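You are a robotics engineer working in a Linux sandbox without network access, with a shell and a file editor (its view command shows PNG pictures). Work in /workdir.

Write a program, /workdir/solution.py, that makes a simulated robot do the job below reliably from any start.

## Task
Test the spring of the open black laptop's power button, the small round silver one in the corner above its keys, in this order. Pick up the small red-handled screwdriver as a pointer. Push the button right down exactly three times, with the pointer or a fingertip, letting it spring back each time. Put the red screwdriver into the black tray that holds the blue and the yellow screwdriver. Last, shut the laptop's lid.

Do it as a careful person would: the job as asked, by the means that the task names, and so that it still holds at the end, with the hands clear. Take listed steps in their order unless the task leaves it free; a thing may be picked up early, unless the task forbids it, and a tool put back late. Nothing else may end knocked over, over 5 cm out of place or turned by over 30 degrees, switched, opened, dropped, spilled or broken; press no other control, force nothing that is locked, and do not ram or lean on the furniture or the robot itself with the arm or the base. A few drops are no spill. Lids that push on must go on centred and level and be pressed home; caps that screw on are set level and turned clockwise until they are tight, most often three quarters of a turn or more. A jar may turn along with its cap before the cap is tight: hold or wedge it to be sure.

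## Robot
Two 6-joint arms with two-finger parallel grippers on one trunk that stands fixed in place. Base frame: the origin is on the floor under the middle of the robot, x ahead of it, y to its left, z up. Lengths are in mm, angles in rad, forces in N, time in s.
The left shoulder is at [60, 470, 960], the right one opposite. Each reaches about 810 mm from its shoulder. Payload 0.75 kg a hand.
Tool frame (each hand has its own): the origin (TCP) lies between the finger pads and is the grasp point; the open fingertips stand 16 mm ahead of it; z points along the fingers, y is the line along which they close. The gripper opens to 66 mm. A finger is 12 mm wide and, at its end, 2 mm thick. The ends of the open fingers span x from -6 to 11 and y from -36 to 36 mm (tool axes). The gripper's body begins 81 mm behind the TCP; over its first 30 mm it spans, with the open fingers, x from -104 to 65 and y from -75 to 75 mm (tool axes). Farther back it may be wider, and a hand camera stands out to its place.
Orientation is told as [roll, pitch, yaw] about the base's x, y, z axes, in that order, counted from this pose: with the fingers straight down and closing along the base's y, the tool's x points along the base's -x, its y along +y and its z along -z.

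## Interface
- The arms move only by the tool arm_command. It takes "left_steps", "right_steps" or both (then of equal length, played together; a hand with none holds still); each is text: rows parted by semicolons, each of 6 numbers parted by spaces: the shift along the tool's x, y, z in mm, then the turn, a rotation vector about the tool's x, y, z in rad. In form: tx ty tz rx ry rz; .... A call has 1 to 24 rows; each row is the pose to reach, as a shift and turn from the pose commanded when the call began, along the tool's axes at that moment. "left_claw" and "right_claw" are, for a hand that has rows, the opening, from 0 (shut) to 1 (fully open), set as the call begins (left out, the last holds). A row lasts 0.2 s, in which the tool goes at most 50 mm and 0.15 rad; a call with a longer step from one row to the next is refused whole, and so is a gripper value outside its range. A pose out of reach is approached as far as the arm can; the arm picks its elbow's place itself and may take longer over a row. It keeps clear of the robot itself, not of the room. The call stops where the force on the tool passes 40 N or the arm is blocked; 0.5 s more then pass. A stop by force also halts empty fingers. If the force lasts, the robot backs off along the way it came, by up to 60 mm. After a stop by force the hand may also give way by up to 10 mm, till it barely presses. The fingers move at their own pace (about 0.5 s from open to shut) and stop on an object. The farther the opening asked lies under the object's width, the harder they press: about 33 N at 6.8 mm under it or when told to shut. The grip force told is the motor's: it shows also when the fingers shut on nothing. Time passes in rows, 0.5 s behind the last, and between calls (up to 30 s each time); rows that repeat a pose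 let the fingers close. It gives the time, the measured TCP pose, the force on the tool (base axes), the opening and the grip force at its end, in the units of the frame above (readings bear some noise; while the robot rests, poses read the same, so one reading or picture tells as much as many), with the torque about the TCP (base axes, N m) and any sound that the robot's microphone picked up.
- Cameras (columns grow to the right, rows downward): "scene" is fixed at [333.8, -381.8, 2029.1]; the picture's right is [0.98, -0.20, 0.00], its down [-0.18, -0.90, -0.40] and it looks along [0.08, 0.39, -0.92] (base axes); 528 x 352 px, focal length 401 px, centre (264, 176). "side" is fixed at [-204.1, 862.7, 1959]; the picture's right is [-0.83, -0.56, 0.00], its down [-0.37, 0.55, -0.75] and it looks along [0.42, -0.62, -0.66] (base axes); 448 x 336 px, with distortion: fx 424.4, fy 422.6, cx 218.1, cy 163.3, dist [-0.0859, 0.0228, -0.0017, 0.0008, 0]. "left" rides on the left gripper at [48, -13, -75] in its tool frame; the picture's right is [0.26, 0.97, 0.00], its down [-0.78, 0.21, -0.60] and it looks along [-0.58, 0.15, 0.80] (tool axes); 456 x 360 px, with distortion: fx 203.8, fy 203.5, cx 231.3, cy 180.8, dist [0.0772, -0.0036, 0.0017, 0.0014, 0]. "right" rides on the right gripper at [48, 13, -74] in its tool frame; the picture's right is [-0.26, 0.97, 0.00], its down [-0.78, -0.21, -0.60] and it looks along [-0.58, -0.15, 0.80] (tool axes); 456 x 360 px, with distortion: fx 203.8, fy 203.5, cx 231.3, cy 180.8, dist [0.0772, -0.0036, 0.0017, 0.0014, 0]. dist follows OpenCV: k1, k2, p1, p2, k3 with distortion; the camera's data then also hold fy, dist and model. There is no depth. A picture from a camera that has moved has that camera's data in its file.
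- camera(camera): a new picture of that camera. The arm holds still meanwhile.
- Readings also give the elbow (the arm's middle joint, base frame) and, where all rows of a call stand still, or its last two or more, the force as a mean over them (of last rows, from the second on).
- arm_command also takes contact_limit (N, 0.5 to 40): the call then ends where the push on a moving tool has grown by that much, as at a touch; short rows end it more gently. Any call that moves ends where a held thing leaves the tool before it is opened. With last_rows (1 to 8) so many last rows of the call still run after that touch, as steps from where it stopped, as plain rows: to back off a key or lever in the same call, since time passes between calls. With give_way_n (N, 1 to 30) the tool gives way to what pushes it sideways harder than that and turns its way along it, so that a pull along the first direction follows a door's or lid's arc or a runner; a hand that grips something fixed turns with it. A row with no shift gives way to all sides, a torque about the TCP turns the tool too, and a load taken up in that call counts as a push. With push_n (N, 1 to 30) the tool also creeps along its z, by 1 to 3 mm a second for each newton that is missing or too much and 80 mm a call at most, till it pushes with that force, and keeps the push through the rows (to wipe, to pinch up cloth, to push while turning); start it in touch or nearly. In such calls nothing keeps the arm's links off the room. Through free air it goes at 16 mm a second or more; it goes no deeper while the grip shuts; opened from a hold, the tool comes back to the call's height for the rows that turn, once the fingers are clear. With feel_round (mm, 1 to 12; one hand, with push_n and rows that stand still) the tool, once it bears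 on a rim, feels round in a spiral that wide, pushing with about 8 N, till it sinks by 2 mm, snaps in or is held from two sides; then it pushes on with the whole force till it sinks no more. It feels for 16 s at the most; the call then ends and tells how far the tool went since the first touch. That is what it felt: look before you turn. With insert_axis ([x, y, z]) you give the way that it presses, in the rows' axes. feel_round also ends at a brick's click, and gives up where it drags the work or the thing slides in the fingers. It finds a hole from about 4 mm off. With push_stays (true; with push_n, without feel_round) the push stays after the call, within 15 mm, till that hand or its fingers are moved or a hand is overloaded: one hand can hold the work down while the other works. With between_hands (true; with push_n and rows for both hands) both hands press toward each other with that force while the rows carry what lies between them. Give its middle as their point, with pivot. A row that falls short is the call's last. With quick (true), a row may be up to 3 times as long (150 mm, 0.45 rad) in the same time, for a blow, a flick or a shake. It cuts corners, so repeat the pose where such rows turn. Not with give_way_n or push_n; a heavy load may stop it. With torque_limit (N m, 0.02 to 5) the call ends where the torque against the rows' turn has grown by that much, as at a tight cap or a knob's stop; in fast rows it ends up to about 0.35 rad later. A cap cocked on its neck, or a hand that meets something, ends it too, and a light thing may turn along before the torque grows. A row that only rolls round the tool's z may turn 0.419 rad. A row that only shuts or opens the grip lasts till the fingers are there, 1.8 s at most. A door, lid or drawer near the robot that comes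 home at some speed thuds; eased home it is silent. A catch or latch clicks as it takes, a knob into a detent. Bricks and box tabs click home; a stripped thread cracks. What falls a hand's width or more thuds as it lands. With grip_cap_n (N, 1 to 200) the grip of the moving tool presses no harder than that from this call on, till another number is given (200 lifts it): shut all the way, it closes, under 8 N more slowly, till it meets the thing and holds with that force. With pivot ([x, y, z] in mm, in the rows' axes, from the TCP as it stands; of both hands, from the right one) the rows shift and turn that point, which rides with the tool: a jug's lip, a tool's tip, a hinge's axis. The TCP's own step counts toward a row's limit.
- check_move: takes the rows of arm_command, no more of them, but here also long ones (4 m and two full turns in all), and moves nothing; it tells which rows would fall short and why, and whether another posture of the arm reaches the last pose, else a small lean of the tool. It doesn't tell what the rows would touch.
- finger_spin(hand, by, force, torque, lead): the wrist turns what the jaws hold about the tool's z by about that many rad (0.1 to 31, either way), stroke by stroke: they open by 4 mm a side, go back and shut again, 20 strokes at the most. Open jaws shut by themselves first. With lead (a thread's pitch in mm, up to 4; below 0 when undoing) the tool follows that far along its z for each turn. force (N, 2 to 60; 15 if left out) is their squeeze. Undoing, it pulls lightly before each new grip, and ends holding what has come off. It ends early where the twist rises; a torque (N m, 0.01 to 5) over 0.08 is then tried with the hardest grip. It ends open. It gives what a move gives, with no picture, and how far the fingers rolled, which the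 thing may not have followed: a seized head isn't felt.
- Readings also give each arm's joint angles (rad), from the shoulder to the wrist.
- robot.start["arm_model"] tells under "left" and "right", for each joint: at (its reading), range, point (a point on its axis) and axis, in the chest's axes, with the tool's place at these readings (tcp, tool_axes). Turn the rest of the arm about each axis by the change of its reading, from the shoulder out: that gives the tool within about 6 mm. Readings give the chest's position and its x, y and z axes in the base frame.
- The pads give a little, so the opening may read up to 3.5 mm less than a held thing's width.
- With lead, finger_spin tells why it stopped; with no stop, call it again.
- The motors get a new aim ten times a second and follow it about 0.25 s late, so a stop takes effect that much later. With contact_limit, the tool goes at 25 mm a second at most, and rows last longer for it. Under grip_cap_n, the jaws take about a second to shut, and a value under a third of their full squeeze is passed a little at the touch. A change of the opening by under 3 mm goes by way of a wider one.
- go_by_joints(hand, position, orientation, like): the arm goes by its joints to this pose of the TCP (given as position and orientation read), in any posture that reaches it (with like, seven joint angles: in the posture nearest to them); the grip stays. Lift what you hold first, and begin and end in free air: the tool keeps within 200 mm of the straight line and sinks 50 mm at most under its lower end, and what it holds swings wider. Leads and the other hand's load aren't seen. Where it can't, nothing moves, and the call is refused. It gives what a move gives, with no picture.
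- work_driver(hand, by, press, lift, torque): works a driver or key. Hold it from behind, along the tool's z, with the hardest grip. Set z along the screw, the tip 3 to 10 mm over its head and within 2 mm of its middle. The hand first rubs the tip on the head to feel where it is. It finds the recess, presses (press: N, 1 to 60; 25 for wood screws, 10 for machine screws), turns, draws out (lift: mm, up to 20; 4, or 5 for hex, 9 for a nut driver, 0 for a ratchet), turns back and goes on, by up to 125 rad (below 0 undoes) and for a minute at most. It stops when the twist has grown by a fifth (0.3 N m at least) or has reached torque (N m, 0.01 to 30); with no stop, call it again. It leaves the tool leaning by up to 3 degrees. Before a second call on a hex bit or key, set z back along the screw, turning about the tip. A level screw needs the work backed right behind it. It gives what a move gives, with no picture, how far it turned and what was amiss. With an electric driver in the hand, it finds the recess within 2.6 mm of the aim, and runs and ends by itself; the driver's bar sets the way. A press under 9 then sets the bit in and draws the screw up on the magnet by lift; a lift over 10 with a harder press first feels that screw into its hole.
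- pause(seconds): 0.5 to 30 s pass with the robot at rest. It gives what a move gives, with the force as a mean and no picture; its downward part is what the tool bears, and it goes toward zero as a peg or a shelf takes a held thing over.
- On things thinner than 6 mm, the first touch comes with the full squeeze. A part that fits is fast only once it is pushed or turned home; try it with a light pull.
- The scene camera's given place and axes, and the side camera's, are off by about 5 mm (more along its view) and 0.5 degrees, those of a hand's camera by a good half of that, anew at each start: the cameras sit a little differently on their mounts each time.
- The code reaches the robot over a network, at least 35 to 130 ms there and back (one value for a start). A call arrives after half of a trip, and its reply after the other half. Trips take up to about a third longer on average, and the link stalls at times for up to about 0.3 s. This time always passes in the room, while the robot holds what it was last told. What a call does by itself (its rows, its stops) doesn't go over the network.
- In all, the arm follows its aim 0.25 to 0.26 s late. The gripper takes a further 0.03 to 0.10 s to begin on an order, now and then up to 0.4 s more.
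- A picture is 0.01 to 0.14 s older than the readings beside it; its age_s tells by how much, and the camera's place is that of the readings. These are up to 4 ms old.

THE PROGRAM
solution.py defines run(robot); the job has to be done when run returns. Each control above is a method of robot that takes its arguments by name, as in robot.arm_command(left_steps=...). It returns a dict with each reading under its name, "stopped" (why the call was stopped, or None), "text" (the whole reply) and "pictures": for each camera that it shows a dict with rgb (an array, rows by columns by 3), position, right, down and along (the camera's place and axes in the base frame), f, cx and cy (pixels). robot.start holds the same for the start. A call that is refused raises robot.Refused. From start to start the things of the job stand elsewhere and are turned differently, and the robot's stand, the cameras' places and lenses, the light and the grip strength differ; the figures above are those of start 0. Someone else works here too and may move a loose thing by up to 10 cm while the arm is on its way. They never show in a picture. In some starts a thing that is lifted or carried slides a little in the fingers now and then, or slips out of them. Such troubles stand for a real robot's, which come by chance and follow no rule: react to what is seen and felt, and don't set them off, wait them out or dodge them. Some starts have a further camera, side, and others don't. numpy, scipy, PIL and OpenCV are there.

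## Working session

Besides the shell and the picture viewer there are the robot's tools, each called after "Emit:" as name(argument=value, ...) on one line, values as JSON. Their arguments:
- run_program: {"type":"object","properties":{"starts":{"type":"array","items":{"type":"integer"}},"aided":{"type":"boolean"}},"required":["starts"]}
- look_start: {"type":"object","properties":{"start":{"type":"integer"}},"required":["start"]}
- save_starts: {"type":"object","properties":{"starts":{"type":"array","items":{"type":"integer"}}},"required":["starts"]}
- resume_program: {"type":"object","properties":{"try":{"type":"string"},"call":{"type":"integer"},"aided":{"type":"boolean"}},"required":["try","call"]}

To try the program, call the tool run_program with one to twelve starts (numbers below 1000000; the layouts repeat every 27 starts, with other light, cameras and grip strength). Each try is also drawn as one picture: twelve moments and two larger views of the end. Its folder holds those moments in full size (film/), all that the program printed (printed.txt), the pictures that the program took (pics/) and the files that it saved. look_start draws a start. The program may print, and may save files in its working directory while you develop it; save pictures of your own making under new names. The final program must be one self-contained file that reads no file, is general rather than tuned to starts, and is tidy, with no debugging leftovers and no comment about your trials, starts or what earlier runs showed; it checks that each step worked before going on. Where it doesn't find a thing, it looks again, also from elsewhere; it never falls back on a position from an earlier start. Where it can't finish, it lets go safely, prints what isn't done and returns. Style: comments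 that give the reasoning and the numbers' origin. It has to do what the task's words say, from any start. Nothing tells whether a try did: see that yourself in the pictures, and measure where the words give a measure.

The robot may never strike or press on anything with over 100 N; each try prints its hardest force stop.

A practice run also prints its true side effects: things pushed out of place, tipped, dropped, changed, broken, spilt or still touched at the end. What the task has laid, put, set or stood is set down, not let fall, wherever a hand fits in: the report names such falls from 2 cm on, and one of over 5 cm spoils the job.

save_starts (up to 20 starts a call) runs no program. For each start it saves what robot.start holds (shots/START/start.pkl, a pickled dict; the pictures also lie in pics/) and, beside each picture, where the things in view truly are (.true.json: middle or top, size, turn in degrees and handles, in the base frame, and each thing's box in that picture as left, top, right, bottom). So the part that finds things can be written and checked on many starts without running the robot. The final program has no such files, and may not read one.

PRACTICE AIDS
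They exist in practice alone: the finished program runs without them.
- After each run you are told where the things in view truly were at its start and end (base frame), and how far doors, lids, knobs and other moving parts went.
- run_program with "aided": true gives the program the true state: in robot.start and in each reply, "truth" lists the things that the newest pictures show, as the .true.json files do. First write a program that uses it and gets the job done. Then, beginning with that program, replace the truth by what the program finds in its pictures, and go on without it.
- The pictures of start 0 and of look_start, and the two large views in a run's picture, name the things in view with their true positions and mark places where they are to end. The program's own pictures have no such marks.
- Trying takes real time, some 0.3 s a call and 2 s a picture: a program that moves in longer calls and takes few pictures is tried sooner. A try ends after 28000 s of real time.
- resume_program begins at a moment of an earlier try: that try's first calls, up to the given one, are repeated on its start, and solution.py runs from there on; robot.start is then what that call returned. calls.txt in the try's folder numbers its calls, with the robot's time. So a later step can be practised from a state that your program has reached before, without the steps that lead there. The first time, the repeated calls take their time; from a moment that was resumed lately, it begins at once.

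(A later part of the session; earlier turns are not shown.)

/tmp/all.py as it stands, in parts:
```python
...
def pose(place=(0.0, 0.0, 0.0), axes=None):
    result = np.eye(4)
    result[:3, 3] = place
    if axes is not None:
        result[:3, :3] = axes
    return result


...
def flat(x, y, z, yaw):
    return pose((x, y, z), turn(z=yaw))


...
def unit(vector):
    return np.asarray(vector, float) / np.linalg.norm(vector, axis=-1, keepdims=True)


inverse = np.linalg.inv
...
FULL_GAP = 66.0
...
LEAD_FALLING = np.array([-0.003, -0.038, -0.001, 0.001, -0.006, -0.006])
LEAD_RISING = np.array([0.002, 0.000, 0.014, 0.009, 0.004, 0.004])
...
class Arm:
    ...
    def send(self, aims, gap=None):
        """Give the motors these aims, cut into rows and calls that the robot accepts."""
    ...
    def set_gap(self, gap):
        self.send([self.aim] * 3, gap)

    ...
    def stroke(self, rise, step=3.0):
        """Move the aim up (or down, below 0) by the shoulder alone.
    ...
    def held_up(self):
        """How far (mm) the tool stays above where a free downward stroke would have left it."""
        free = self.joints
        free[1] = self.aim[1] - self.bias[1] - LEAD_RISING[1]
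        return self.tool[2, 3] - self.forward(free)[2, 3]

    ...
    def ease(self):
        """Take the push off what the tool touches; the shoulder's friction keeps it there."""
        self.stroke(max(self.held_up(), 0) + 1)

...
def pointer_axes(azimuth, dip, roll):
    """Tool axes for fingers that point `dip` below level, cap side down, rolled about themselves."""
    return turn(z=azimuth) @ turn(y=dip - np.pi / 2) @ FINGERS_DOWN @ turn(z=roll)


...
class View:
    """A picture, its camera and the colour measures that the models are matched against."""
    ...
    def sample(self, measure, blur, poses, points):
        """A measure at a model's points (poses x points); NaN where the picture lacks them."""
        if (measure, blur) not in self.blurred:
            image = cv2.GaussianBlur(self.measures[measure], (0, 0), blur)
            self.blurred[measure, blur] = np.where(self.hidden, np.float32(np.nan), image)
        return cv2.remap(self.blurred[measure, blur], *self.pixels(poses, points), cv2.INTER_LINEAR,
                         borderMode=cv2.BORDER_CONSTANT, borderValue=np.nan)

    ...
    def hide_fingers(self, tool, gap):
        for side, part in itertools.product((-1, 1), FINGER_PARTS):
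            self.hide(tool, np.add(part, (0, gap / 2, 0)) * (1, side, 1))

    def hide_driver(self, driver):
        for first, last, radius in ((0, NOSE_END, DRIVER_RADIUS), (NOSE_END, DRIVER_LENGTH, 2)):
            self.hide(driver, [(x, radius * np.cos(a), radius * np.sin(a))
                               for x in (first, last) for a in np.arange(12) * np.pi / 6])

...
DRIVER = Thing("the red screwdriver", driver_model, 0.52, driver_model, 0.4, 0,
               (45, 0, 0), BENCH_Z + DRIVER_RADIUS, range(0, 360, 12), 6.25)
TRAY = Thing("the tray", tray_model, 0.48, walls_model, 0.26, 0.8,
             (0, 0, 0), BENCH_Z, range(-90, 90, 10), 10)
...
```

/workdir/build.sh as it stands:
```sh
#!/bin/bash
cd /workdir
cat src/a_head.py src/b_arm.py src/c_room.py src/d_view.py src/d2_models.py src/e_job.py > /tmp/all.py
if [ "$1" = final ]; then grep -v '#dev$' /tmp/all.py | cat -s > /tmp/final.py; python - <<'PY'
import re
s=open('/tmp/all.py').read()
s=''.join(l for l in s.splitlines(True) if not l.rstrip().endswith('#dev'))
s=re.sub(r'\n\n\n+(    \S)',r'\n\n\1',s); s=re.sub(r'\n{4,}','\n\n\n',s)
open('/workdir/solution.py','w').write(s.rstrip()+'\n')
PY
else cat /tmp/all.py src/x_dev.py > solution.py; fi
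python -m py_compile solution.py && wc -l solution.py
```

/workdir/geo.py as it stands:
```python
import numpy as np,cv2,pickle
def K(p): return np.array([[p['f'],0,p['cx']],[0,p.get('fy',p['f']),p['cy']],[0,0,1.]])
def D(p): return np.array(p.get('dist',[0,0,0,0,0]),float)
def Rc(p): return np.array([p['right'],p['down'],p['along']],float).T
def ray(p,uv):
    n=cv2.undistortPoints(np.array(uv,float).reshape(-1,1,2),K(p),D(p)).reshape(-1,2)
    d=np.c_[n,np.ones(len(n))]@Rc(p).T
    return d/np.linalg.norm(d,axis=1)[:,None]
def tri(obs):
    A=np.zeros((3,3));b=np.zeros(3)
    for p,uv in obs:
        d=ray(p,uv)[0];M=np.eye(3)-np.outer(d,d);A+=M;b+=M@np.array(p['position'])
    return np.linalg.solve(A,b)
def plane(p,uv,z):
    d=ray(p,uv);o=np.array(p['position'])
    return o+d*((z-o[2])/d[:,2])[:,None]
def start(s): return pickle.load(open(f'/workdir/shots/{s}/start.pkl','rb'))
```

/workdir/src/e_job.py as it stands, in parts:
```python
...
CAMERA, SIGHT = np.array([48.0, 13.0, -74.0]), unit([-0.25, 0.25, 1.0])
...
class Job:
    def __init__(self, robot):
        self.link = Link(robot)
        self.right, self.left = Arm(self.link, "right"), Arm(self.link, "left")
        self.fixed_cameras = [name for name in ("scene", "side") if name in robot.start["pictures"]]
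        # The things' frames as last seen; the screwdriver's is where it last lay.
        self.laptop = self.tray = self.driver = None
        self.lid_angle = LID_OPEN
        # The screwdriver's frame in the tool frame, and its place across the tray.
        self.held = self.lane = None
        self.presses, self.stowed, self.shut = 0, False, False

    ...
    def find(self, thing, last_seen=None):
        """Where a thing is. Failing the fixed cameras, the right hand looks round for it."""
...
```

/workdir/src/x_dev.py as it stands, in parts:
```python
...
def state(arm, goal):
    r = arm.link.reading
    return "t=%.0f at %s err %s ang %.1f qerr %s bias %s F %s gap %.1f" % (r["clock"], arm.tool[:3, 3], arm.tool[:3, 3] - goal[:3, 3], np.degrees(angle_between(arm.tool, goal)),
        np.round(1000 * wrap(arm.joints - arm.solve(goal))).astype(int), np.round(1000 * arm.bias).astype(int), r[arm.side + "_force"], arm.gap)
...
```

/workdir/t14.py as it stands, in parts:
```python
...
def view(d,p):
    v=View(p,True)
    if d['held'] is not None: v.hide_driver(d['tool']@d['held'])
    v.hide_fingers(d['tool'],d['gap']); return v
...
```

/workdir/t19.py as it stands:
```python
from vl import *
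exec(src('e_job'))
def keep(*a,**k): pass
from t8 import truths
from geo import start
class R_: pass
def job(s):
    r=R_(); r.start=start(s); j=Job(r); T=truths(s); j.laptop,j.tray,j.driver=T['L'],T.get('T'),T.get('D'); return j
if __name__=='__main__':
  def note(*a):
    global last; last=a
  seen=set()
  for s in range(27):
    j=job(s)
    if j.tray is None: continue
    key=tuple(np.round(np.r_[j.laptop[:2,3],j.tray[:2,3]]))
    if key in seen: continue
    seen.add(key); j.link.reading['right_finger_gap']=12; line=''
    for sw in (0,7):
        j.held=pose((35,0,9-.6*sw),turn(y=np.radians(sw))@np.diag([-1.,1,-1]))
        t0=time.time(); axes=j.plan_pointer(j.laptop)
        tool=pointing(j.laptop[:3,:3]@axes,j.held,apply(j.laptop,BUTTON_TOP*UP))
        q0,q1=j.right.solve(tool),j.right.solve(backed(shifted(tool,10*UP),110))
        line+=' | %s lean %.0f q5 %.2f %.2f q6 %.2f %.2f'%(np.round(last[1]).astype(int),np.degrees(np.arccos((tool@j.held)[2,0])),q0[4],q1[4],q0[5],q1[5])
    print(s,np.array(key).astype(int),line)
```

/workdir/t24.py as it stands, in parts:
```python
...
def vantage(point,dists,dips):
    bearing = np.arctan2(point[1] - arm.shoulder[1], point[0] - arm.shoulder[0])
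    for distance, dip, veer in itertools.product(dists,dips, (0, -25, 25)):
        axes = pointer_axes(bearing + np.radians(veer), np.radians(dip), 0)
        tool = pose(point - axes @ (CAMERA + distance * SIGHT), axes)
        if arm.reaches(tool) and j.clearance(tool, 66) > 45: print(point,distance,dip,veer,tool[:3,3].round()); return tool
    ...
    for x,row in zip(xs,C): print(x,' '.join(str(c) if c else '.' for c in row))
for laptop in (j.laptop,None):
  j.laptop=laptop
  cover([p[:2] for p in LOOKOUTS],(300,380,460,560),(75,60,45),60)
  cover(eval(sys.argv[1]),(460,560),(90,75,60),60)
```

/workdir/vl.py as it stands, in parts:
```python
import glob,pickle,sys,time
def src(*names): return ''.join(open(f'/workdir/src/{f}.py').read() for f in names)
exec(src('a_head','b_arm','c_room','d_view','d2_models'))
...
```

View /workdir/v/z.png

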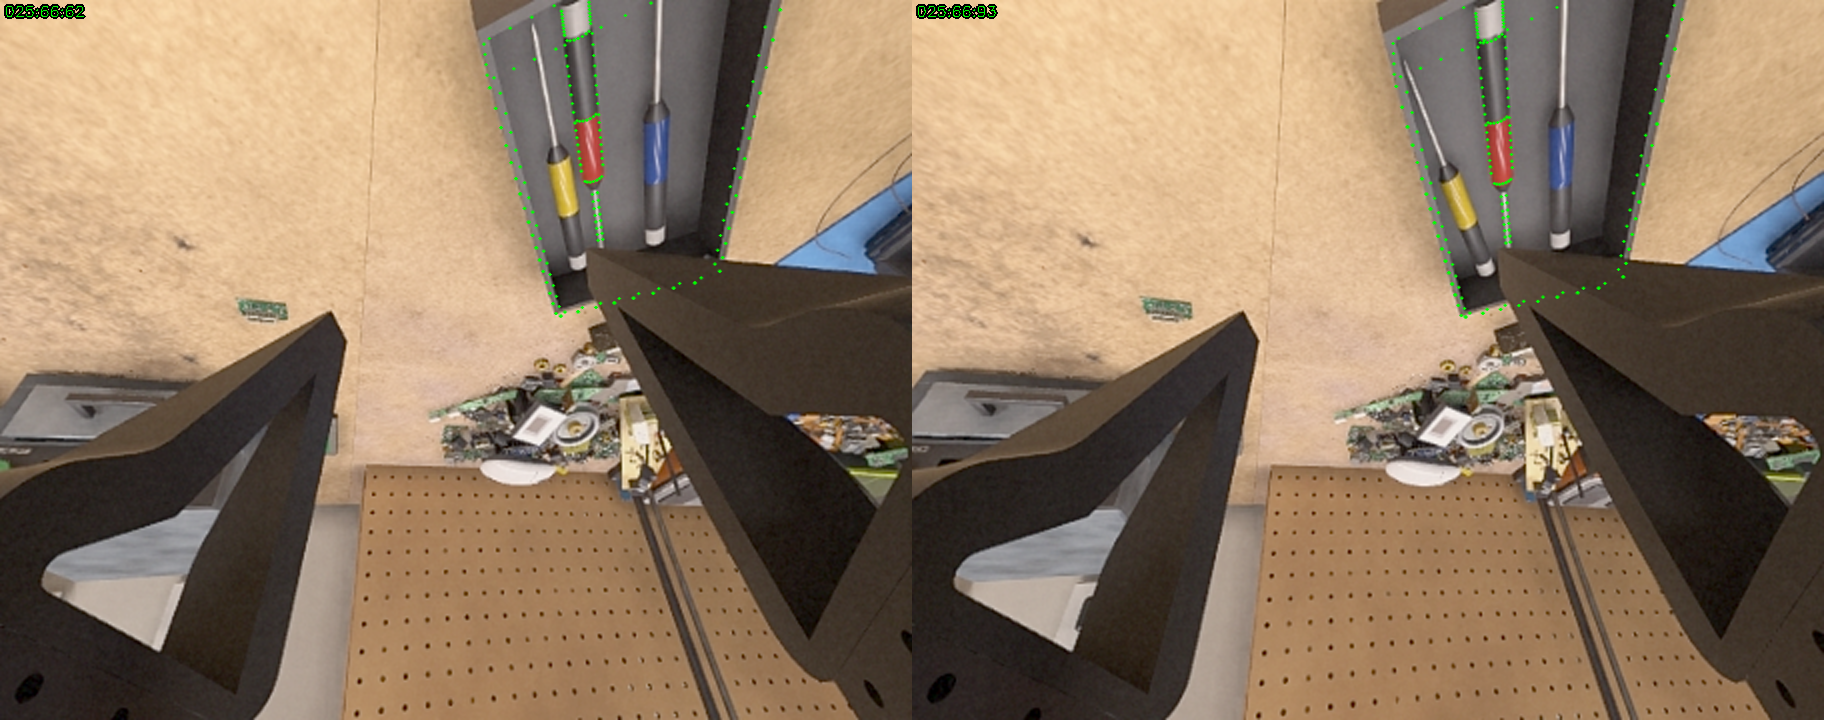

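```bash
cd /workdir; export OMP_NUM_THREADS=1 OPENBLAS_NUM_THREADS=1
cat > t26.py <<'E'
from t19 import *
def note(*a): pass
j=job(22); arm=j.right; p0=start(22)['pictures']['right']
cam=inverse(arm.tool)@View(p0).frame
def view_at(tool,gap,held):
    F=tool@cam; p=dict(p0,position=F[:3,3],right=F[:3,0],down=F[:3,1],along=F[:3,2]); v=View(p,True); v.hide_fingers(tool,gap)
    if held: v.hide_driver(tool@pose((35,0,11),np.diag([-1.,1,-1])))
    return v
rng=np.random.default_rng(0)
rim=np.array([(x,y,z) for z in(0,39) for x in np.linspace(-93,93,9) for y in(-58,58)]+[(x,y,z) for z in(0,39) for y in np.linspace(-58,58,7) for x in(-93,93)])
axes=pointer_axes(0.5,np.radians(75),0)
for gap,held,dist in ((66,0,300),(66,0,340),(66,0,380),(12,1,300),(12,1,380)):
    print(gap,dist); print('      '+' '.join('%5.2f'%y for y in np.arange(-.4,.41,.1)))
    for sx in np.arange(-.1,-.65,-.07):
        row=[]
        for sy in np.arange(-.4,.41,.1):
            tool=pose(-axes@(CAMERA+dist*unit([sx,sy,1])),axes); v=view_at(tool,gap,held)
            rng=np.random.default_rng(0)
            P=np.array([flat(*rng.normal(size=2)*20,0,rng.uniform(-.6,.6)) for _ in range(100)])
            row.append(1-np.isnan(v.sample('light',.7,P,rim)).mean())
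        print('%5.2f '%sx+' '.join('%5.2f'%r for r in row))
E
python t26.py
```

```text
66 300
      -0.40 -0.30 -0.20 -0.10 -0.00  0.10  0.20  0.30  0.40
-0.10  0.76  0.75  0.73  0.71  0.67  0.63  0.59  0.55  0.51
-0.17  0.82  0.83  0.83  0.80  0.75  0.70  0.64  0.57  0.51
-0.24  0.85  0.89  0.90  0.89  0.84  0.77  0.69  0.60  0.51
-0.31  0.86  0.90  0.94  0.95  0.92  0.84  0.75  0.65  0.53
-0.38  0.85  0.90  0.95  0.97  0.94  0.88  0.80  0.71  0.56
-0.45  0.83  0.89  0.94  0.96  0.93  0.89  0.83  0.75  0.60
-0.52  0.82  0.88  0.92  0.93  0.91  0.87  0.82  0.76  0.63
-0.59  0.80  0.87  0.92  0.91  0.89  0.84  0.80  0.75  0.63
66 340
      -0.40 -0.30 -0.20 -0.10 -0.00  0.10  0.20  0.30  0.40
-0.10  0.82  0.81  0.77  0.74  0.70  0.66  0.62  0.58  0.54
-0.17  0.89  0.90  0.88  0.85  0.81  0.75  0.68  0.62  0.56
-0.24  0.90  0.94  0.96  0.95  0.91  0.84  0.75  0.66  0.56
-0.31  0.88  0.93  0.98  0.99  0.96  0.90  0.81  0.71  0.57
-0.38  0.85  0.92  0.97  0.99  0.97  0.91  0.85  0.77  0.62
-0.45  0.83  0.90  0.96  0.97  0.95  0.90  0.85  0.79  0.66
-0.52  0.82  0.89  0.95  0.95  0.92  0.87  0.83  0.78  0.66
-0.59  0.80  0.88  0.95  0.94  0.89  0.84  0.79  0.75  0.65
66 380
      -0.40 -0.30 -0.20 -0.10 -0.00  0.10  0.20  0.30  0.40
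-0.10  0.88  0.85  0.82  0.77  0.73  0.68  0.64  0.59  0.56
-0.17  0.95  0.95  0.93  0.90  0.85  0.79  0.73  0.66  0.61
-0.24  0.94  0.97  0.99  0.98  0.96  0.90  0.81  0.72  0.62
-0.31  0.90  0.95  0.99  1.00  0.99  0.94  0.87  0.77  0.64
-0.38  0.86  0.93  0.98  1.00  0.98  0.93  0.87  0.80  0.67
-0.45  0.83  0.91  0.97  0.99  0.96  0.90  0.85  0.80  0.68
-0.52  0.82  0.90  0.97  0.97  0.93  0.87  0.82  0.77  0.66
-0.59  0.81  0.90  0.97  0.96  0.90  0.83  0.78  0.73  0.64
12 300
      -0.40 -0.30 -0.20 -0.10 -0.00  0.10  0.20  0.30  0.40
-0.10  0.65  0.60  0.58  0.56  0.50  0.48  0.53  0.55  0.54
-0.17  0.67  0.64  0.64  0.61  0.54  0.52  0.56  0.59  0.58
-0.24  0.66  0.65  0.66  0.63  0.57  0.55  0.59  0.63  0.62
-0.31  0.60  0.61  0.64  0.62  0.57  0.56  0.60  0.64  0.63
-0.38  0.54  0.55  0.58  0.56  0.54  0.56  0.61  0.63  0.61
-0.45  0.47  0.48  0.50  0.48  0.49  0.53  0.59  0.61  0.58
-0.52  0.42  0.41  0.42  0.43  0.44  0.49  0.54  0.56  0.53
-0.59  0.36  0.35  0.35  0.37  0.40  0.45  0.49  0.51  0.48
12 380
      -0.40 -0.30 -0.20 -0.10 -0.00  0.10  0.20  0.30  0.40
-0.10  0.80  0.69  0.65  0.60  0.54  0.57  0.61  0.60  0.56
-0.17  0.83  0.75  0.74  0.70  0.62  0.64  0.70  0.69  0.64
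-0.24  0.76  0.71  0.74  0.72  0.65  0.71  0.79  0.79  0.72
-0.31  0.64  0.60  0.65  0.63  0.60  0.70  0.82  0.87  0.82
-0.38  0.52  0.49  0.53  0.52  0.53  0.63  0.76  0.86  0.87
-0.45  0.44  0.40  0.43  0.43  0.46  0.56  0.68  0.77  0.82
-0.52  0.38  0.33  0.34  0.36  0.41  0.50  0.60  0.67  0.72
-0.59  0.32  0.26  0.26  0.30  0.36  0.45  0.52  0.58  0.62
```

```bash
cd /workdir; export OMP_NUM_THREADS=1 OPENBLAS_NUM_THREADS=1
cat > ed.py <<'E'
def sub(f,a,b):
    f='/workdir/src/'+f+'.py'; s=open(f).read(); assert s.count(a)==1,(f,a,s.count(a)); open(f,'w').write(s.replace(a,b))
E
python - <<'E'
from ed import sub
sub('d2_models','laptop_model, 0.4, corner_model','laptop_model, 0.3, corner_model')
sub('e_job','''# The hand camera's place (tool frame), and a way in which neither the fingers nor the
# screwdriver are in its view.
CAMERA, SIGHT = np.array([48.0, 13.0, -74.0]), unit([-0.25, 0.25, 1.0])
''','''# The hand camera's place in the tool frame, and the middle of its free view: over the open
# fingers, or past the shut ones and the screwdriver.
CAMERA = np.array([48.0, 13.0, -74.0])
OPEN_SIGHT, HOLDING_SIGHT = unit([-0.33, -0.1, 1.0]), unit([-0.3, 0.28, 1.0])
''')
sub('e_job','distances=(300, 380, 460, 560)','distances=(330, 390, 460, 560)')
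sub('e_job','''        gap, held = (None, self.held) if arm.holding else (FULL_GAP, None)
''','''        gap, held, way = (None, self.held, HOLDING_SIGHT) if arm.holding else (FULL_GAP, None, OPEN_SIGHT)
''')
sub('e_job','distance * SIGHT','distance * way')
sub('e_job','''        self.tray = self.find(TRAY, self.tray)
        self.lane =''','''        self.tray = self.find(TRAY, self.tray)
        self.driver = self.find(DRIVER, self.driver)
        self.lane =''')
sub('e_job','''        note("down", state(arm, grip.tool))  #dev
        arm.set_gap(0)''','''        note("down", state(arm, grip.tool))  #dev
        arm.ease()
        arm.set_gap(0)''')
sub('b_arm','''    def set_gap(self, gap):
        self.send([self.aim] * 3, gap)
''','''    def set_gap(self, gap):
        # A stop by force halts the fingers, but it also takes the push off them.
        for _ in range(3):
            if self.send([self.aim] * 3, gap):
                return
''')
sub('b_arm','''        """Take the push off what the tool touches; the shoulder's friction keeps it there."""
        self.stroke(max(self.held_up(), 0) + 1)
''','''        """Take the push off what the tool touches; the shoulder's friction keeps it there."""
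        self.stroke(self.held_up() + self.lever * DEAD_BAND / 2, step=6.0)
''')
sub('b_arm','self.lever * (LEAD_RISING[1] - LEAD_FALLING[1])','self.lever * DEAD_BAND')
sub('b_arm','''# N mm/rad: how''','''DEAD_BAND = LEAD_RISING[1] - LEAD_FALLING[1]
# N mm/rad: how''')
E
sed -i 's/distance \* SIGHT/distance * OPEN_SIGHT/; s/^  cover(\[p.*$//; s/for laptop in (j.laptop,None)/for laptop in (None,)/; s/(460,560),(90,75,60)/(460,380,560),(75,60,45)/' t24.py; python t24.py '[p[:2] for p in LOOKOUTS]';  python t24.py '[(400,-280),(590,-450),(400,20),(420,-520),(590,-180)]'
```

```text
[ 360. -260.  880.] 460 75 0 [ 190. -341. 1204.]
[ 570. -450.  880.] 460 75 0 [ 383. -427. 1204.]
[360.  20. 880.] 460 75 0 [ 237. -122. 1204.]
[ 380. -500.  880.] 460 75 0 [ 198. -452. 1204.]
[ 570. -180.  880.] 460 75 0 [ 394. -245. 1204.]
    240       90        -60       -210      -360      -510      -660      
760 . . . . . . 1 1 1 1 1 1 1 1 2 2 . . . . 1 1 1 2 2 2 2 1 1 . . .
730 . . . . . . . 1 1 1 1 1 1 2 2 2 1 . . . 1 1 2 2 2 2 2 1 . . . .
700 . . . . . . . . 1 1 1 1 1 2 2 2 2 1 . . 1 2 3 3 3 3 3 2 1 . . .
670 . . . 1 . . . . . 1 1 1 1 3 3 3 2 2 1 1 1 2 3 3 3 3 2 2 2 1 1 .
640 . 1 1 1 1 . . . . . 1 3 3 3 3 3 2 2 1 1 2 2 3 3 3 3 2 3 3 2 1 1
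610 1 1 1 1 1 . . . . 1 2 3 4 4 4 3 2 2 1 1 2 2 3 3 3 2 3 3 3 3 1 1
580 1 1 1 1 1 1 . . 1 1 1 2 4 4 4 4 4 2 2 2 2 2 3 3 3 2 3 3 3 2 2 2
550 1 1 1 1 1 1 . 1 1 1 1 3 3 4 4 4 4 3 2 2 2 2 2 3 2 3 3 3 3 2 2 1
520 1 1 1 1 1 1 1 1 1 1 3 3 3 3 4 4 4 3 3 2 2 2 2 3 3 3 3 3 3 2 2 1
490 1 1 1 1 1 1 1 1 2 3 3 3 3 4 4 3 3 3 3 3 1 2 2 3 3 3 3 3 2 2 1 1
460 1 1 2 2 2 2 2 2 2 2 2 3 3 3 4 4 3 1 1 1 1 2 2 3 3 3 3 3 2 2 1 1
430 1 1 1 1 2 2 2 2 2 2 2 2 3 2 3 3 2 2 1 1 1 2 2 2 2 3 3 3 2 2 1 1
400 1 1 1 1 1 2 2 2 2 1 1 1 1 2 3 2 2 2 2 2 2 2 2 2 2 2 2 1 1 1 1 .
370 . . 1 1 1 1 1 1 1 1 1 1 1 2 1 2 2 2 2 2 2 2 2 2 2 2 2 1 1 1 1 1
340 . . . . 1 1 1 1 1 1 1 1 1 1 1 1 1 2 2 2 2 2 2 2 2 2 2 1 1 1 1 1
310 . . . . 1 1 1 1 1 1 1 1 . 1 1 1 1 1 1 1 2 2 2 2 2 1 1 1 1 1 1 1
[ 400. -280.  880.] 460 75 0 [ 223. -344. 1204.]
[ 590. -450.  880.] 460 75 0 [ 403. -426. 1204.]
[400.  20. 880.] 460 75 0 [ 269. -115. 1204.]
[ 420. -520.  880.] 460 75 0 [ 240. -464. 1204.]
[ 590. -180.  880.] 460 75 0 [ 412. -242. 1204.]
    240       90        -60       -210      -360      -510      -660      
760 . . . . . . . 1 1 1 1 1 1 1 2 2 2 . . . 1 1 1 3 3 3 3 1 . . . .
730 . . . . 1 . . . 1 1 1 1 1 1 2 3 3 1 1 1 1 1 2 3 3 3 3 2 1 1 . .
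700 . . 1 1 1 . . . . 1 1 1 1 3 3 3 3 2 2 2 1 2 2 3 3 3 2 2 1 1 1 1
670 . 1 1 1 1 . . . . . 1 2 2 3 3 3 3 2 2 2 2 2 2 3 3 3 2 2 1 1 2 1
640 1 1 1 1 1 1 . . . 1 2 3 4 4 3 3 3 2 2 2 2 2 2 3 3 3 2 2 2 2 2 2
610 1 1 1 1 1 1 . . . 1 1 2 4 4 4 4 3 2 2 3 2 2 2 3 3 2 2 2 3 3 3 2
580 1 1 1 1 1 1 1 . . . 1 3 4 4 4 4 4 3 3 3 2 2 2 2 3 2 3 3 3 3 3 2
550 1 1 1 1 1 1 1 1 1 1 2 3 3 4 5 4 4 3 3 3 2 2 2 3 2 3 3 3 3 3 2 1
520 1 1 1 1 1 1 1 1 1 2 2 2 3 3 4 4 5 3 3 3 3 3 2 1 3 3 3 3 3 3 2 1
490 1 1 2 2 2 2 2 2 2 2 2 2 2 3 3 4 4 3 1 1 2 2 2 3 3 3 3 3 3 2 1 1
460 1 1 1 2 2 2 2 2 2 2 2 2 2 3 2 3 2 2 2 2 1 2 2 2 3 3 3 3 3 2 2 1
430 1 1 1 1 1 2 2 2 2 2 1 1 1 1 2 2 2 2 2 2 2 2 2 2 2 2 2 2 2 2 2 1
400 . . . 1 1 1 1 1 1 1 1 1 1 1 1 1 1 2 2 2 2 2 2 2 2 2 2 2 1 1 1 1
370 . . . . 1 1 1 1 1 1 1 1 1 1 1 1 1 1 1 2 2 2 2 2 2 2 2 2 1 1 1 1
340 . . . . . 1 1 1 1 1 1 1 . 1 1 1 1 1 1 1 1 2 2 2 2 2 1 1 1 1 1 1
310 . . . . 1 1 1 2 2 2 2 1 1 1 1 1 1 1 1 1 1 1 1 . 1 1 1 1 1 1 1 1
```

```bash
cd /workdir; python - <<'E'
from ed import sub
sub('d2_models','((360, -260), (570, -450), (360, 20), (380, -500), (570, -180))','((400, -280), (590, -450), (400, 20), (420, -520), (590, -180))')
E
./build.sh; sed -i 's/("scene", "side")/("scene",)/' solution.py
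```

```text
1512 solution.py
```

Emit:
run_program(starts=[212,66,217,220,223,211,222,219], aided=true)

```text
start 212: the program ran to its end; ended at 215 s after 97 calls; force stops 0; side effects: none; picture: runs/029_start212/film.png
truly, at the start (base frame, mm): precision screwdriver middle [495.0, -365.0, 887.0], turned 173.0 degrees; screwdriver tray top [437.0, -187.0, 884.0], turned 92.0 degrees; laptop lid middle [483.0, 100.0, 1017.0], turned to 85.3 degrees (shut 0.0, open 120.0); scrubbing brush middle [447.0, 600.0, 922.0], turned 0.0 degrees; plastic offcut middle [344.0, -233.0, 922.0], turned 37.0 degrees; vice jaw middle [360.0, 790.0, 950.0], slid to 0.0 (shut 0.0, open 80.0); memory board middle [539.0, 341.0, 881.0], turned 2.0 degrees; precision screwdriver middle [437.0, -201.0, 891.0], turned 89.0 degrees; vice screw bar middle [285.0, 790.0, 926.0], turned to 0.0 degrees (shut 0.0, open -200.0); screwdriver tray middle [437.0, -187.0, 900.0], turned 89.0 degrees; precision screwdriver middle [438.0, -149.0, 891.0], turned 89.0 degrees; coax socket middle [610.0, 338.0, 885.0], turned -38.0 degrees; coax socket middle [618.0, 319.0, 885.0], turned -22.0 degrees; board fragment middle [650.0, -500.0, 884.0], turned -90.0 degrees; coax socket middle [639.0, 360.0, 885.0], turned -140.0 degrees
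truly, at the end (base frame, mm): precision screwdriver middle [437.0, -174.0, 891.0], turned -92.0 degrees; screwdriver tray top [437.0, -189.0, 884.0], turned 92.0 degrees; laptop lid middle [381.0, 92.0, 912.0], turned to -0.0 degrees (shut 0.0, open 120.0); scrubbing brush middle [447.0, 600.0, 922.0], turned 0.0 degrees; plastic offcut middle [344.0, -234.0, 922.0], turned 37.0 degrees; precision screwdriver middle [436.0, -217.0, 891.0], turned -91.0 degrees; memory board middle [539.0, 341.0, 881.0], turned 2.0 degrees; vice jaw middle [360.0, 790.0, 950.0], slid to 0.0 (shut 0.0, open 80.0); vice screw bar middle [285.0, 790.0, 926.0], turned to 0.0 degrees (shut 0.0, open -200.0); screwdriver tray middle [437.0, -189.0, 900.0], turned 88.0 degrees; precision screwdriver middle [437.0, -153.0, 891.0], turned 89.0 degrees; coax socket middle [610.0, 338.0, 885.0], turned -38.0 degrees; coax socket middle [618.0, 319.0, 885.0], turned -22.0 degrees; coax socket middle [639.0, 360.0, 885.0], turned -140.0 degrees; board fragment middle [650.0, -500.0, 884.0], turned -90.0 degrees; plastic offcut middle [653.0, 355.0, 891.0], turned -76.0 degrees
truly, parts that move: laptop lid turns from 0 (shut) to 120 (open) degrees: 85.3 at the start, -0 to 85.3 on the way, -0 at the end; vice jaw slides from 0 (shut) to 80 (open) mm: 0 at the start, 0 to 0 on the way, 0 at the end; vice screw bar turns from 0 (shut) to -200 (open) degrees: 0 at the start, 0 to 0 on the way, 0 at the end; laptop power button slides from 0 (shut) to 1 (open) mm: -0 at the start, -0 to 1.1 on the way, -0 at the end; disk eraser switch turns from -22 (shut) to 22 (open) degrees: -22 at the start, -22 to -22 on the way, -22 at the end
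All done.

start 66: the program ran to its end; ended at 195 s after 85 calls; force stops 0; side effects: none; picture: runs/029_start66/film.png
truly, at the start (base frame, mm): precision screwdriver middle [591.0, -378.0, 887.0], turned 16.0 degrees; screwdriver tray top [419.0, -282.0, 884.0], turned -51.0 degrees; laptop lid middle [433.0, 100.0, 1017.0], turned to 85.3 degrees (shut 0.0, open 120.0); scrubbing brush middle [397.0, 600.0, 922.0], turned 0.0 degrees; edge connector strip middle [398.0, 291.0, 881.0], turned -114.0 degrees; screwdriver tray middle [419.0, -282.0, 900.0], turned -55.0 degrees; precision screwdriver middle [441.0, -313.0, 891.0], turned -55.0 degrees; memory board middle [489.0, 341.0, 881.0], turned 2.0 degrees; precision screwdriver middle [411.0, -271.0, 891.0], turned -55.0 degrees; vice jaw middle [310.0, 790.0, 950.0], slid to 0.0 (shut 0.0, open 80.0); coax socket middle [560.0, 338.0, 885.0], turned -38.0 degrees; vice screw bar middle [235.0, 790.0, 926.0], turned to 0.0 degrees (shut 0.0, open -200.0); plastic offcut middle [467.0, -190.0, 922.0], turned -106.0 degrees; board fragment middle [600.0, -500.0, 884.0], turned -90.0 degrees; coax socket middle [568.0, 319.0, 885.0], turned -22.0 degrees; coax socket middle [589.0, 360.0, 885.0], turned -140.0 degrees
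truly, at the end (base frame, mm): precision screwdriver middle [426.0, -293.0, 891.0], turned 126.0 degrees; screwdriver tray top [419.0, -282.0, 884.0], turned -51.0 degrees; laptop lid middle [332.0, 91.0, 912.0], turned to -0.0 degrees (shut 0.0, open 120.0); scrubbing brush middle [397.0, 600.0, 922.0], turned 0.0 degrees; edge connector strip middle [398.0, 291.0, 881.0], turned -114.0 degrees; screwdriver tray middle [419.0, -282.0, 900.0], turned -55.0 degrees; precision screwdriver middle [441.0, -313.0, 891.0], turned -55.0 degrees; memory board middle [489.0, 341.0, 881.0], turned 2.0 degrees; precision screwdriver middle [411.0, -271.0, 891.0], turned -55.0 degrees; vice jaw middle [310.0, 790.0, 950.0], slid to 0.0 (shut 0.0, open 80.0); coax socket middle [560.0, 338.0, 885.0], turned -38.0 degrees; board fragment middle [600.0, -500.0, 884.0], turned -90.0 degrees; plastic offcut middle [467.0, -190.0, 922.0], turned -106.0 degrees; coax socket middle [568.0, 319.0, 885.0], turned -22.0 degrees; coax socket middle [589.0, 360.0, 885.0], turned -140.0 degrees; vice screw bar middle [235.0, 790.0, 926.0], turned to 0.0 degrees (shut 0.0, open -200.0)
truly, parts that move: laptop lid turns from 0 (shut) to 120 (open) degrees: 85.3 at the start, -0 to 85.3 on the way, -0 at the end; vice jaw slides from 0 (shut) to 80 (open) mm: 0 at the start, 0 to 0 on the way, 0 at the end; vice screw bar turns from 0 (shut) to -200 (open) degrees: 0 at the start, 0 to 0 on the way, 0 at the end; laptop power button slides from 0 (shut) to 1 (open) mm: -0 at the start, -0 to 1.1 on the way, -0 at the end
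All done.

start 217: the program ran to its end; ended at 395 s after 164 calls; force stops 0; side effects: jack socket t43 tipped; flex offcut was pushed out of place; laptop was pushed out of place; jack socket t41 was pushed out of place; drive belt ring was pushed out of place; laser pickup was pushed out of place; picture: runs/029_start217/film.png
truly, at the start (base frame, mm): precision screwdriver middle [484.0, -386.0, 887.0], turned 138.0 degrees; screwdriver tray top [482.0, -241.0, 884.0], turned -90.0 degrees; laptop lid middle [483.0, 50.0, 1017.0], turned to 85.3 degrees (shut 0.0, open 120.0); scrubbing brush middle [447.0, 550.0, 922.0], turned 0.0 degrees; vice jaw middle [360.0, 740.0, 950.0], slid to 0.0 (shut 0.0, open 80.0); vice screw bar middle [285.0, 740.0, 926.0], turned to 0.0 degrees (shut 0.0, open -200.0); precision screwdriver middle [480.0, -279.0, 891.0], turned -93.0 degrees; edge connector strip middle [448.0, 241.0, 881.0], turned -114.0 degrees; screwdriver tray middle [482.0, -241.0, 900.0], turned -93.0 degrees; spray bottle trigger middle [595.0, 748.0, 1105.0], turned to -0.0 degrees (shut 0.0, open 20.0); memory board middle [539.0, 291.0, 881.0], turned 2.0 degrees; precision screwdriver middle [483.0, -227.0, 891.0], turned -93.0 degrees; antenna lead middle [392.0, -137.0, 870.0]; antenna lead middle [413.0, -142.0, 868.0]
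truly, at the end (base frame, mm): precision screwdriver middle [484.0, -225.0, 891.0], turned -92.0 degrees; screwdriver tray top [482.0, -241.0, 884.0], turned -90.0 degrees; laptop lid middle [330.0, 21.0, 997.0], turned to 56.5 degrees (shut 0.0, open 120.0); scrubbing brush middle [447.0, 550.0, 922.0], turned 0.0 degrees; vice jaw middle [360.0, 740.0, 950.0], slid to 0.0 (shut 0.0, open 80.0); vice screw bar middle [285.0, 740.0, 926.0], turned to 0.0 degrees (shut 0.0, open -200.0); precision screwdriver middle [480.0, -279.0, 891.0], turned -93.0 degrees; screwdriver tray middle [482.0, -241.0, 900.0], turned -93.0 degrees; edge connector strip middle [445.0, 241.0, 881.0], turned -114.0 degrees; memory board middle [539.0, 291.0, 881.0], turned 2.0 degrees; spray bottle trigger middle [595.0, 748.0, 1105.0], turned to -0.0 degrees (shut 0.0, open 20.0); precision screwdriver middle [487.0, -196.0, 891.0], turned 86.0 degrees; board fragment middle [650.0, -550.0, 884.0], turned -90.0 degrees; antenna lead middle [408.0, -132.0, 872.0]; plastic offcut middle [577.0, -199.0, 922.0], turned -145.0 degrees; board fragment middle [617.0, -243.0, 896.0], turned 131.0 degrees
truly, parts that move: laptop lid turns from 0 (shut) to 120 (open) degrees: 85.3 at the start, 56.5 to 85.6 on the way, 56.5 at the end; vice jaw slides from 0 (shut) to 80 (open) mm: 0 at the start, 0 to 0 on the way, 0 at the end; vice screw bar turns from 0 (shut) to -200 (open) degrees: 0 at the start, 0 to 0 on the way, 0 at the end; spray bottle trigger turns from 0 (shut) to 20 (open) degrees: -0 at the start, -0 to -0 on the way, -0 at the end; laptop power button slides from 0 (shut) to 1 (open) mm: -0 at the start, -0 to 1.1 on the way, -0 at the end
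Stopped: the lid does not shut
Not done: shutting the lid

start 220: the program ran to its end; ended at 340 s after 176 calls; force stops 0; side effects: none; picture: runs/029_start220/film.png
truly, at the start (base frame, mm): precision screwdriver middle [705.0, -350.0, 887.0], turned 44.0 degrees; screwdriver tray top [532.0, -191.0, 884.0], turned -90.0 degrees; laptop lid middle [533.0, 100.0, 1017.0], turned to 85.3 degrees (shut 0.0, open 120.0); scrubbing brush middle [497.0, 600.0, 922.0], turned 0.0 degrees; vice screw bar middle [335.0, 790.0, 926.0], turned to 0.0 degrees (shut 0.0, open -200.0); vice jaw middle [410.0, 790.0, 950.0], slid to 0.0 (shut 0.0, open 80.0); memory board middle [589.0, 341.0, 881.0], turned 2.0 degrees; precision screwdriver middle [530.0, -229.0, 891.0], turned -93.0 degrees
truly, at the end (base frame, mm): precision screwdriver middle [534.0, -185.0, 891.0], turned -93.0 degrees; screwdriver tray top [532.0, -191.0, 884.0], turned -90.0 degrees; laptop lid middle [432.0, 92.0, 912.0], turned to -0.0 degrees (shut 0.0, open 120.0); scrubbing brush middle [497.0, 600.0, 922.0], turned 0.0 degrees; vice screw bar middle [335.0, 790.0, 926.0], turned to 0.0 degrees (shut 0.0, open -200.0); vice jaw middle [410.0, 790.0, 950.0], slid to 0.0 (shut 0.0, open 80.0); memory board middle [589.0, 341.0, 881.0], turned 2.0 degrees; precision screwdriver middle [530.0, -229.0, 891.0], turned -93.0 degrees; screwdriver tray middle [532.0, -191.0, 900.0], turned -93.0 degrees; coax socket middle [638.0, 320.0, 885.0], turned -76.0 degrees; coax socket middle [660.0, 338.0, 885.0], turned -38.0 degrees
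truly, parts that move: laptop lid turns from 0 (shut) to 120 (open) degrees: 85.3 at the start, -0 to 85.3 on the way, -0 at the end; vice screw bar turns from 0 (shut) to -200 (open) degrees: 0 at the start, 0 to 0 on the way, 0 at the end; vice jaw slides from 0 (shut) to 80 (open) mm: 0 at the start, 0 to 0 on the way, 0 at the end; laptop power button slides from 0 (shut) to 1 (open) mm: -0 at the start, -0 to 1.1 on the way, -0 at the end
All done.

start 223: the program ran to its end; ended at 313 s after 148 calls; force stops 0; side effects: none; picture: runs/029_start223/film.png
truly, at the start (base frame, mm): precision screwdriver middle [576.0, -397.0, 887.0], turned -35.0 degrees; screwdriver tray top [432.0, -241.0, 884.0], turned -90.0 degrees; laptop lid middle [433.0, 50.0, 1017.0], turned to 85.3 degrees (shut 0.0, open 120.0); scrubbing brush middle [397.0, 550.0, 922.0], turned 0.0 degrees; vice jaw middle [310.0, 740.0, 950.0], slid to 0.0 (shut 0.0, open 80.0); precision screwdriver middle [430.0, -279.0, 891.0], turned -93.0 degrees; vice screw bar middle [235.0, 740.0, 926.0], turned to 0.0 degrees (shut 0.0, open -200.0); edge connector strip middle [398.0, 241.0, 881.0], turned -114.0 degrees; screwdriver tray middle [432.0, -241.0, 900.0], turned -93.0 degrees; spray bottle trigger middle [545.0, 748.0, 1105.0], turned to -0.0 degrees (shut 0.0, open 20.0); memory board middle [489.0, 291.0, 881.0], turned 2.0 degrees; precision screwdriver middle [433.0, -227.0, 891.0], turned -93.0 degrees; board fragment middle [600.0, -550.0, 884.0], turned -90.0 degrees; plastic offcut middle [527.0, -199.0, 922.0], turned -145.0 degrees; coax socket middle [589.0, 310.0, 885.0], turned -140.0 degrees; board fragment middle [567.0, -243.0, 896.0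], turned 131.0 degrees
truly, at the end (base frame, mm): precision screwdriver middle [433.0, -241.0, 891.0], turned -92.0 degrees; screwdriver tray top [432.0, -241.0, 884.0], turned -90.0 degrees; laptop lid middle [331.0, 41.0, 912.0], turned to -0.0 degrees (shut 0.0, open 120.0); scrubbing brush middle [397.0, 550.0, 922.0], turned 0.0 degrees; vice jaw middle [310.0, 740.0, 950.0], slid to 0.0 (shut 0.0, open 80.0); precision screwdriver middle [430.0, -279.0, 891.0], turned -93.0 degrees; edge connector strip middle [398.0, 241.0, 881.0], turned -114.0 degrees; vice screw bar middle [235.0, 740.0, 926.0], turned to 0.0 degrees (shut 0.0, open -200.0); screwdriver tray middle [432.0, -241.0, 900.0], turned -93.0 degrees; memory board middle [489.0, 291.0, 881.0], turned 2.0 degrees; precision screwdriver middle [433.0, -224.0, 891.0], turned -92.0 degrees; spray bottle trigger middle [545.0, 748.0, 1105.0], turned to -0.0 degrees (shut 0.0, open 20.0); board fragment middle [600.0, -550.0, 884.0], turned -90.0 degrees; coax socket middle [589.0, 310.0, 885.0], turned -140.0 degrees; plastic offcut middle [527.0, -199.0, 922.0], turned -145.0 degrees; plastic offcut middle [603.0, 305.0, 891.0], turned -76.0 degrees
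truly, parts that move: laptop lid turns from 0 (shut) to 120 (open) degrees: 85.3 at the start, -0 to 85.3 on the way, -0 at the end; vice jaw slides from 0 (shut) to 80 (open) mm: 0 at the start, 0 to 0 on the way, 0 at the end; vice screw bar turns from 0 (shut) to -200 (open) degrees: 0 at the start, 0 to 0 on the way, 0 at the end; spray bottle trigger turns from 0 (shut) to 20 (open) degrees: -0 at the start, -0 to -0 on the way, -0 at the end; laptop power button slides from 0 (shut) to 1 (open) mm: -0 at the start, -0 to 1.1 on the way, -0 at the end
All done.

start 211: the program ran to its end; ended at 214 s after 96 calls; force stops 0; side effects: none; picture: runs/029_start211/film.png
truly, at the start (base frame, mm): precision screwdriver middle [539.0, -488.0, 887.0], turned -31.0 degrees; screwdriver tray top [376.0, -261.0, 884.0], turned -79.0 degrees; laptop lid middle [433.0, 50.0, 1017.0], turned to 85.3 degrees (shut 0.0, open 120.0); scrubbing brush middle [397.0, 550.0, 922.0], turned 0.0 degrees; precision screwdriver middle [381.0, -299.0, 891.0], turned -82.0 degrees; vice jaw middle [310.0, 740.0, 950.0], slid to 0.0 (shut 0.0, open 80.0); screwdriver tray middle [376.0, -261.0, 900.0], turned -82.0 degrees; vice screw bar middle [235.0, 740.0, 926.0], turned to 0.0 degrees (shut 0.0, open -200.0); precision screwdriver middle [374.0, -247.0, 891.0], turned -82.0 degrees; edge connector strip middle [398.0, 241.0, 881.0], turned -114.0 degrees; spray bottle trigger middle [545.0, 748.0, 1105.0], turned to -0.0 degrees (shut 0.0, open 20.0); memory board middle [489.0, 291.0, 881.0], turned 2.0 degrees; plastic offcut middle [461.0, -202.0, 922.0], turned -134.0 degrees; board fragment middle [600.0, -550.0, 884.0], turned -90.0 degrees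; board fragment middle [567.0, -243.0, 896.0], turned 131.0 degrees; spray bottle middle [545.0, 785.0, 1015.0], turned 90.0 degrees
truly, at the end (base frame, mm): precision screwdriver middle [384.0, -270.0, 891.0], turned 97.0 degrees; screwdriver tray top [376.0, -257.0, 884.0], turned -79.0 degrees; laptop lid middle [331.0, 42.0, 912.0], turned to -0.0 degrees (shut 0.0, open 120.0); scrubbing brush middle [397.0, 550.0, 922.0], turned 0.0 degrees; precision screwdriver middle [381.0, -295.0, 891.0], turned -82.0 degrees; screwdriver tray middle [376.0, -257.0, 900.0], turned -83.0 degrees; vice jaw middle [310.0, 740.0, 950.0], slid to 0.0 (shut 0.0, open 80.0); vice screw bar middle [235.0, 740.0, 926.0], turned to 0.0 degrees (shut 0.0, open -200.0); edge connector strip middle [398.0, 241.0, 881.0], turned -114.0 degrees; precision screwdriver middle [372.0, -232.0, 891.0], turned 99.0 degrees; memory board middle [489.0, 291.0, 881.0], turned 2.0 degrees; plastic offcut middle [462.0, -198.0, 922.0], turned -135.0 degrees; spray bottle trigger middle [545.0, 748.0, 1105.0], turned to -0.0 degrees (shut 0.0, open 20.0); board fragment middle [600.0, -550.0, 884.0], turned -90.0 degrees; board fragment middle [567.0, -243.0, 896.0], turned 131.0 degrees; shielded socket middle [633.0, 352.0, 888.0], turned 93.0 degrees
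truly, parts that move: laptop lid turns from 0 (shut) to 120 (open) degrees: 85.3 at the start, -0 to 85.3 on the way, -0 at the end; vice jaw slides from 0 (shut) to 80 (open) mm: 0 at the start, 0 to 0 on the way, 0 at the end; vice screw bar turns from 0 (shut) to -200 (open) degrees: 0 at the start, 0 to 0 on the way, 0 at the end; spray bottle trigger turns from 0 (shut) to 20 (open) degrees: -0 at the start, -0 to -0 on the way, -0 at the end; laptop power button slides from 0 (shut) to 1 (open) mm: -0 at the start, -0 to 1.1 on the way, -0 at the end
All done.

start 222: the program ran to its end; ended at 144 s after 65 calls; force stops 0; side effects: none; picture: runs/029_start222/film.png
truly, at the start (base frame, mm): precision screwdriver middle [508.0, -284.0, 887.0], turned -48.0 degrees; screwdriver tray top [482.0, -141.0, 884.0], turned -90.0 degrees; laptop lid middle [483.0, 150.0, 1017.0], turned to 85.3 degrees (shut 0.0, open 120.0); scrubbing brush middle [447.0, 650.0, 922.0], turned 0.0 degrees; edge connector strip middle [448.0, 341.0, 881.0], turned -114.0 degrees; memory board middle [539.0, 391.0, 881.0], turned 2.0 degrees; coax socket middle [588.0, 370.0, 885.0], turned -76.0 degrees; coax socket middle [610.0, 388.0, 885.0], turned -38.0 degrees; coax socket middle [603.0, 349.0, 885.0], turned -76.0 degrees; laptop middle [384.0, 143.0, 894.0], turned -86.0 degrees; coax socket middle [618.0, 369.0, 885.0], turned -22.0 degrees; vice jaw middle [360.0, 840.0, 950.0], slid to 0.0 (shut 0.0, open 80.0); coax socket middle [639.0, 410.0, 885.0], turned -140.0 degrees; vice screw bar middle [285.0, 840.0, 926.0], turned to 0.0 degrees (shut 0.0, open -200.0); plastic offcut middle [653.0, 405.0, 891.0], turned -76.0 degrees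; precision screwdriver middle [480.0, -179.0, 891.0], turned -93.0 degrees
truly, at the end (base frame, mm): precision screwdriver middle [520.0, -274.0, 887.0], turned 133.0 degrees; screwdriver tray top [482.0, -141.0, 884.0], turned -90.0 degrees; laptop lid middle [483.0, 150.0, 1017.0], turned to 85.3 degrees (shut 0.0, open 120.0); edge connector strip middle [448.0, 341.0, 881.0], turned -114.0 degrees; scrubbing brush middle [447.0, 650.0, 922.0], turned 0.0 degrees; memory board middle [539.0, 391.0, 881.0], turned 2.0 degrees; coax socket middle [588.0, 370.0, 885.0], turned -76.0 degrees; coax socket middle [610.0, 388.0, 885.0], turned -38.0 degrees; coax socket middle [603.0, 349.0, 885.0], turned -76.0 degrees; coax socket middle [618.0, 369.0, 885.0], turned -22.0 degrees; laptop middle [384.0, 143.0, 894.0], turned -86.0 degrees; coax socket middle [639.0, 410.0, 885.0], turned -140.0 degrees; vice jaw middle [360.0, 840.0, 950.0], slid to 0.0 (shut 0.0, open 80.0); plastic offcut middle [653.0, 405.0, 891.0], turned -76.0 degrees; vice screw bar middle [285.0, 840.0, 926.0], turned to 0.0 degrees (shut 0.0, open -200.0); board fragment middle [650.0, -450.0, 884.0], turned -90.0 degrees
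truly, parts that move: laptop lid turns from 0 (shut) to 120 (open) degrees: 85.3 at the start, 85.3 to 85.3 on the way, 85.3 at the end; vice jaw slides from 0 (shut) to 80 (open) mm: 0 at the start, 0 to 0 on the way, 0 at the end; vice screw bar turns from 0 (shut) to -200 (open) degrees: 0 at the start, 0 to 0 on the way, 0 at the end; laptop power button slides from 0 (shut) to 1 (open) mm: -0 at the start, -0 to -0 on the way, -0 at the end
Stopped: the button does not click
Not done: 3 presses of the button (0 were heard); the red screwdriver into the tray; shutting the lid

start 219: the program ran to its end; ended at 317 s after 201 calls; force stops 0; side effects: precision screwdriver was let fall 3 cm into its place; picture: runs/029_start219/film.png
truly, at the start (base frame, mm): precision screwdriver middle [669.0, -384.0, 887.0], turned 23.0 degrees; screwdriver tray top [469.0, -250.0, 884.0], turned 110.0 degrees; laptop lid middle [483.0, 50.0, 1017.0], turned to 85.3 degrees (shut 0.0, open 120.0); scrubbing brush middle [447.0, 550.0, 922.0], turned 0.0 degrees; plastic offcut middle [394.0, -322.0, 922.0], turned 55.0 degrees; vice jaw middle [360.0, 740.0, 950.0], slid to 0.0 (shut 0.0, open 80.0); vice screw bar middle [285.0, 740.0, 926.0], turned to 0.0 degrees (shut 0.0, open -200.0); precision screwdriver middle [473.0, -263.0, 891.0], turned 106.0 degrees; screwdriver tray middle [469.0, -250.0, 900.0], turned 106.0 degrees; precision screwdriver middle [458.0, -214.0, 891.0], turned 106.0 degrees; edge connector strip middle [448.0, 241.0, 881.0], turned -114.0 degrees; memory board middle [539.0, 291.0, 881.0], turned 2.0 degrees; coax socket middle [588.0, 270.0, 885.0], turned -76.0 degrees; antenna lead middle [392.0, -137.0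, 870.0]; coax socket middle [610.0, 288.0, 885.0], turned -38.0 degrees
truly, at the end (base frame, mm): precision screwdriver middle [671.0, -376.0, 887.0], turned 22.0 degrees; screwdriver tray top [469.0, -250.0, 884.0], turned 110.0 degrees; laptop lid middle [483.0, 50.0, 1017.0], turned to 85.3 degrees (shut 0.0, open 120.0); scrubbing brush middle [447.0, 550.0, 922.0], turned 0.0 degrees; plastic offcut middle [394.0, -322.0, 922.0], turned 55.0 degrees; vice jaw middle [360.0, 740.0, 950.0], slid to 0.0 (shut 0.0, open 80.0); precision screwdriver middle [473.0, -263.0, 891.0], turned 106.0 degrees; vice screw bar middle [285.0, 740.0, 926.0], turned to 0.0 degrees (shut 0.0, open -200.0); edge connector strip middle [448.0, 241.0, 881.0], turned -114.0 degrees; screwdriver tray middle [469.0, -250.0, 900.0], turned 106.0 degrees; precision screwdriver middle [458.0, -214.0, 891.0], turned 106.0 degrees; memory board middle [539.0, 291.0, 881.0], turned 2.0 degrees; coax socket middle [588.0, 270.0, 885.0], turned -76.0 degrees; coax socket middle [610.0, 288.0, 885.0], turned -38.0 degrees; antenna lead middle [392.0, -137.0, 870.0]; antenna lead middle [413.0, -142.0, 868.0]
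truly, parts that move: laptop lid turns from 0 (shut) to 120 (open) degrees: 85.3 at the start, 85.3 to 85.3 on the way, 85.3 at the end; vice jaw slides from 0 (shut) to 80 (open) mm: 0 at the start, 0 to 0 on the way, 0 at the end; vice screw bar turns from 0 (shut) to -200 (open) degrees: 0 at the start, 0 to 0 on the way, 0 at the end
Stopped: the red screwdriver could not be picked up
Not done: 3 presses of the button (0 were heard); the red screwdriver into the tray; shutting the lid
```

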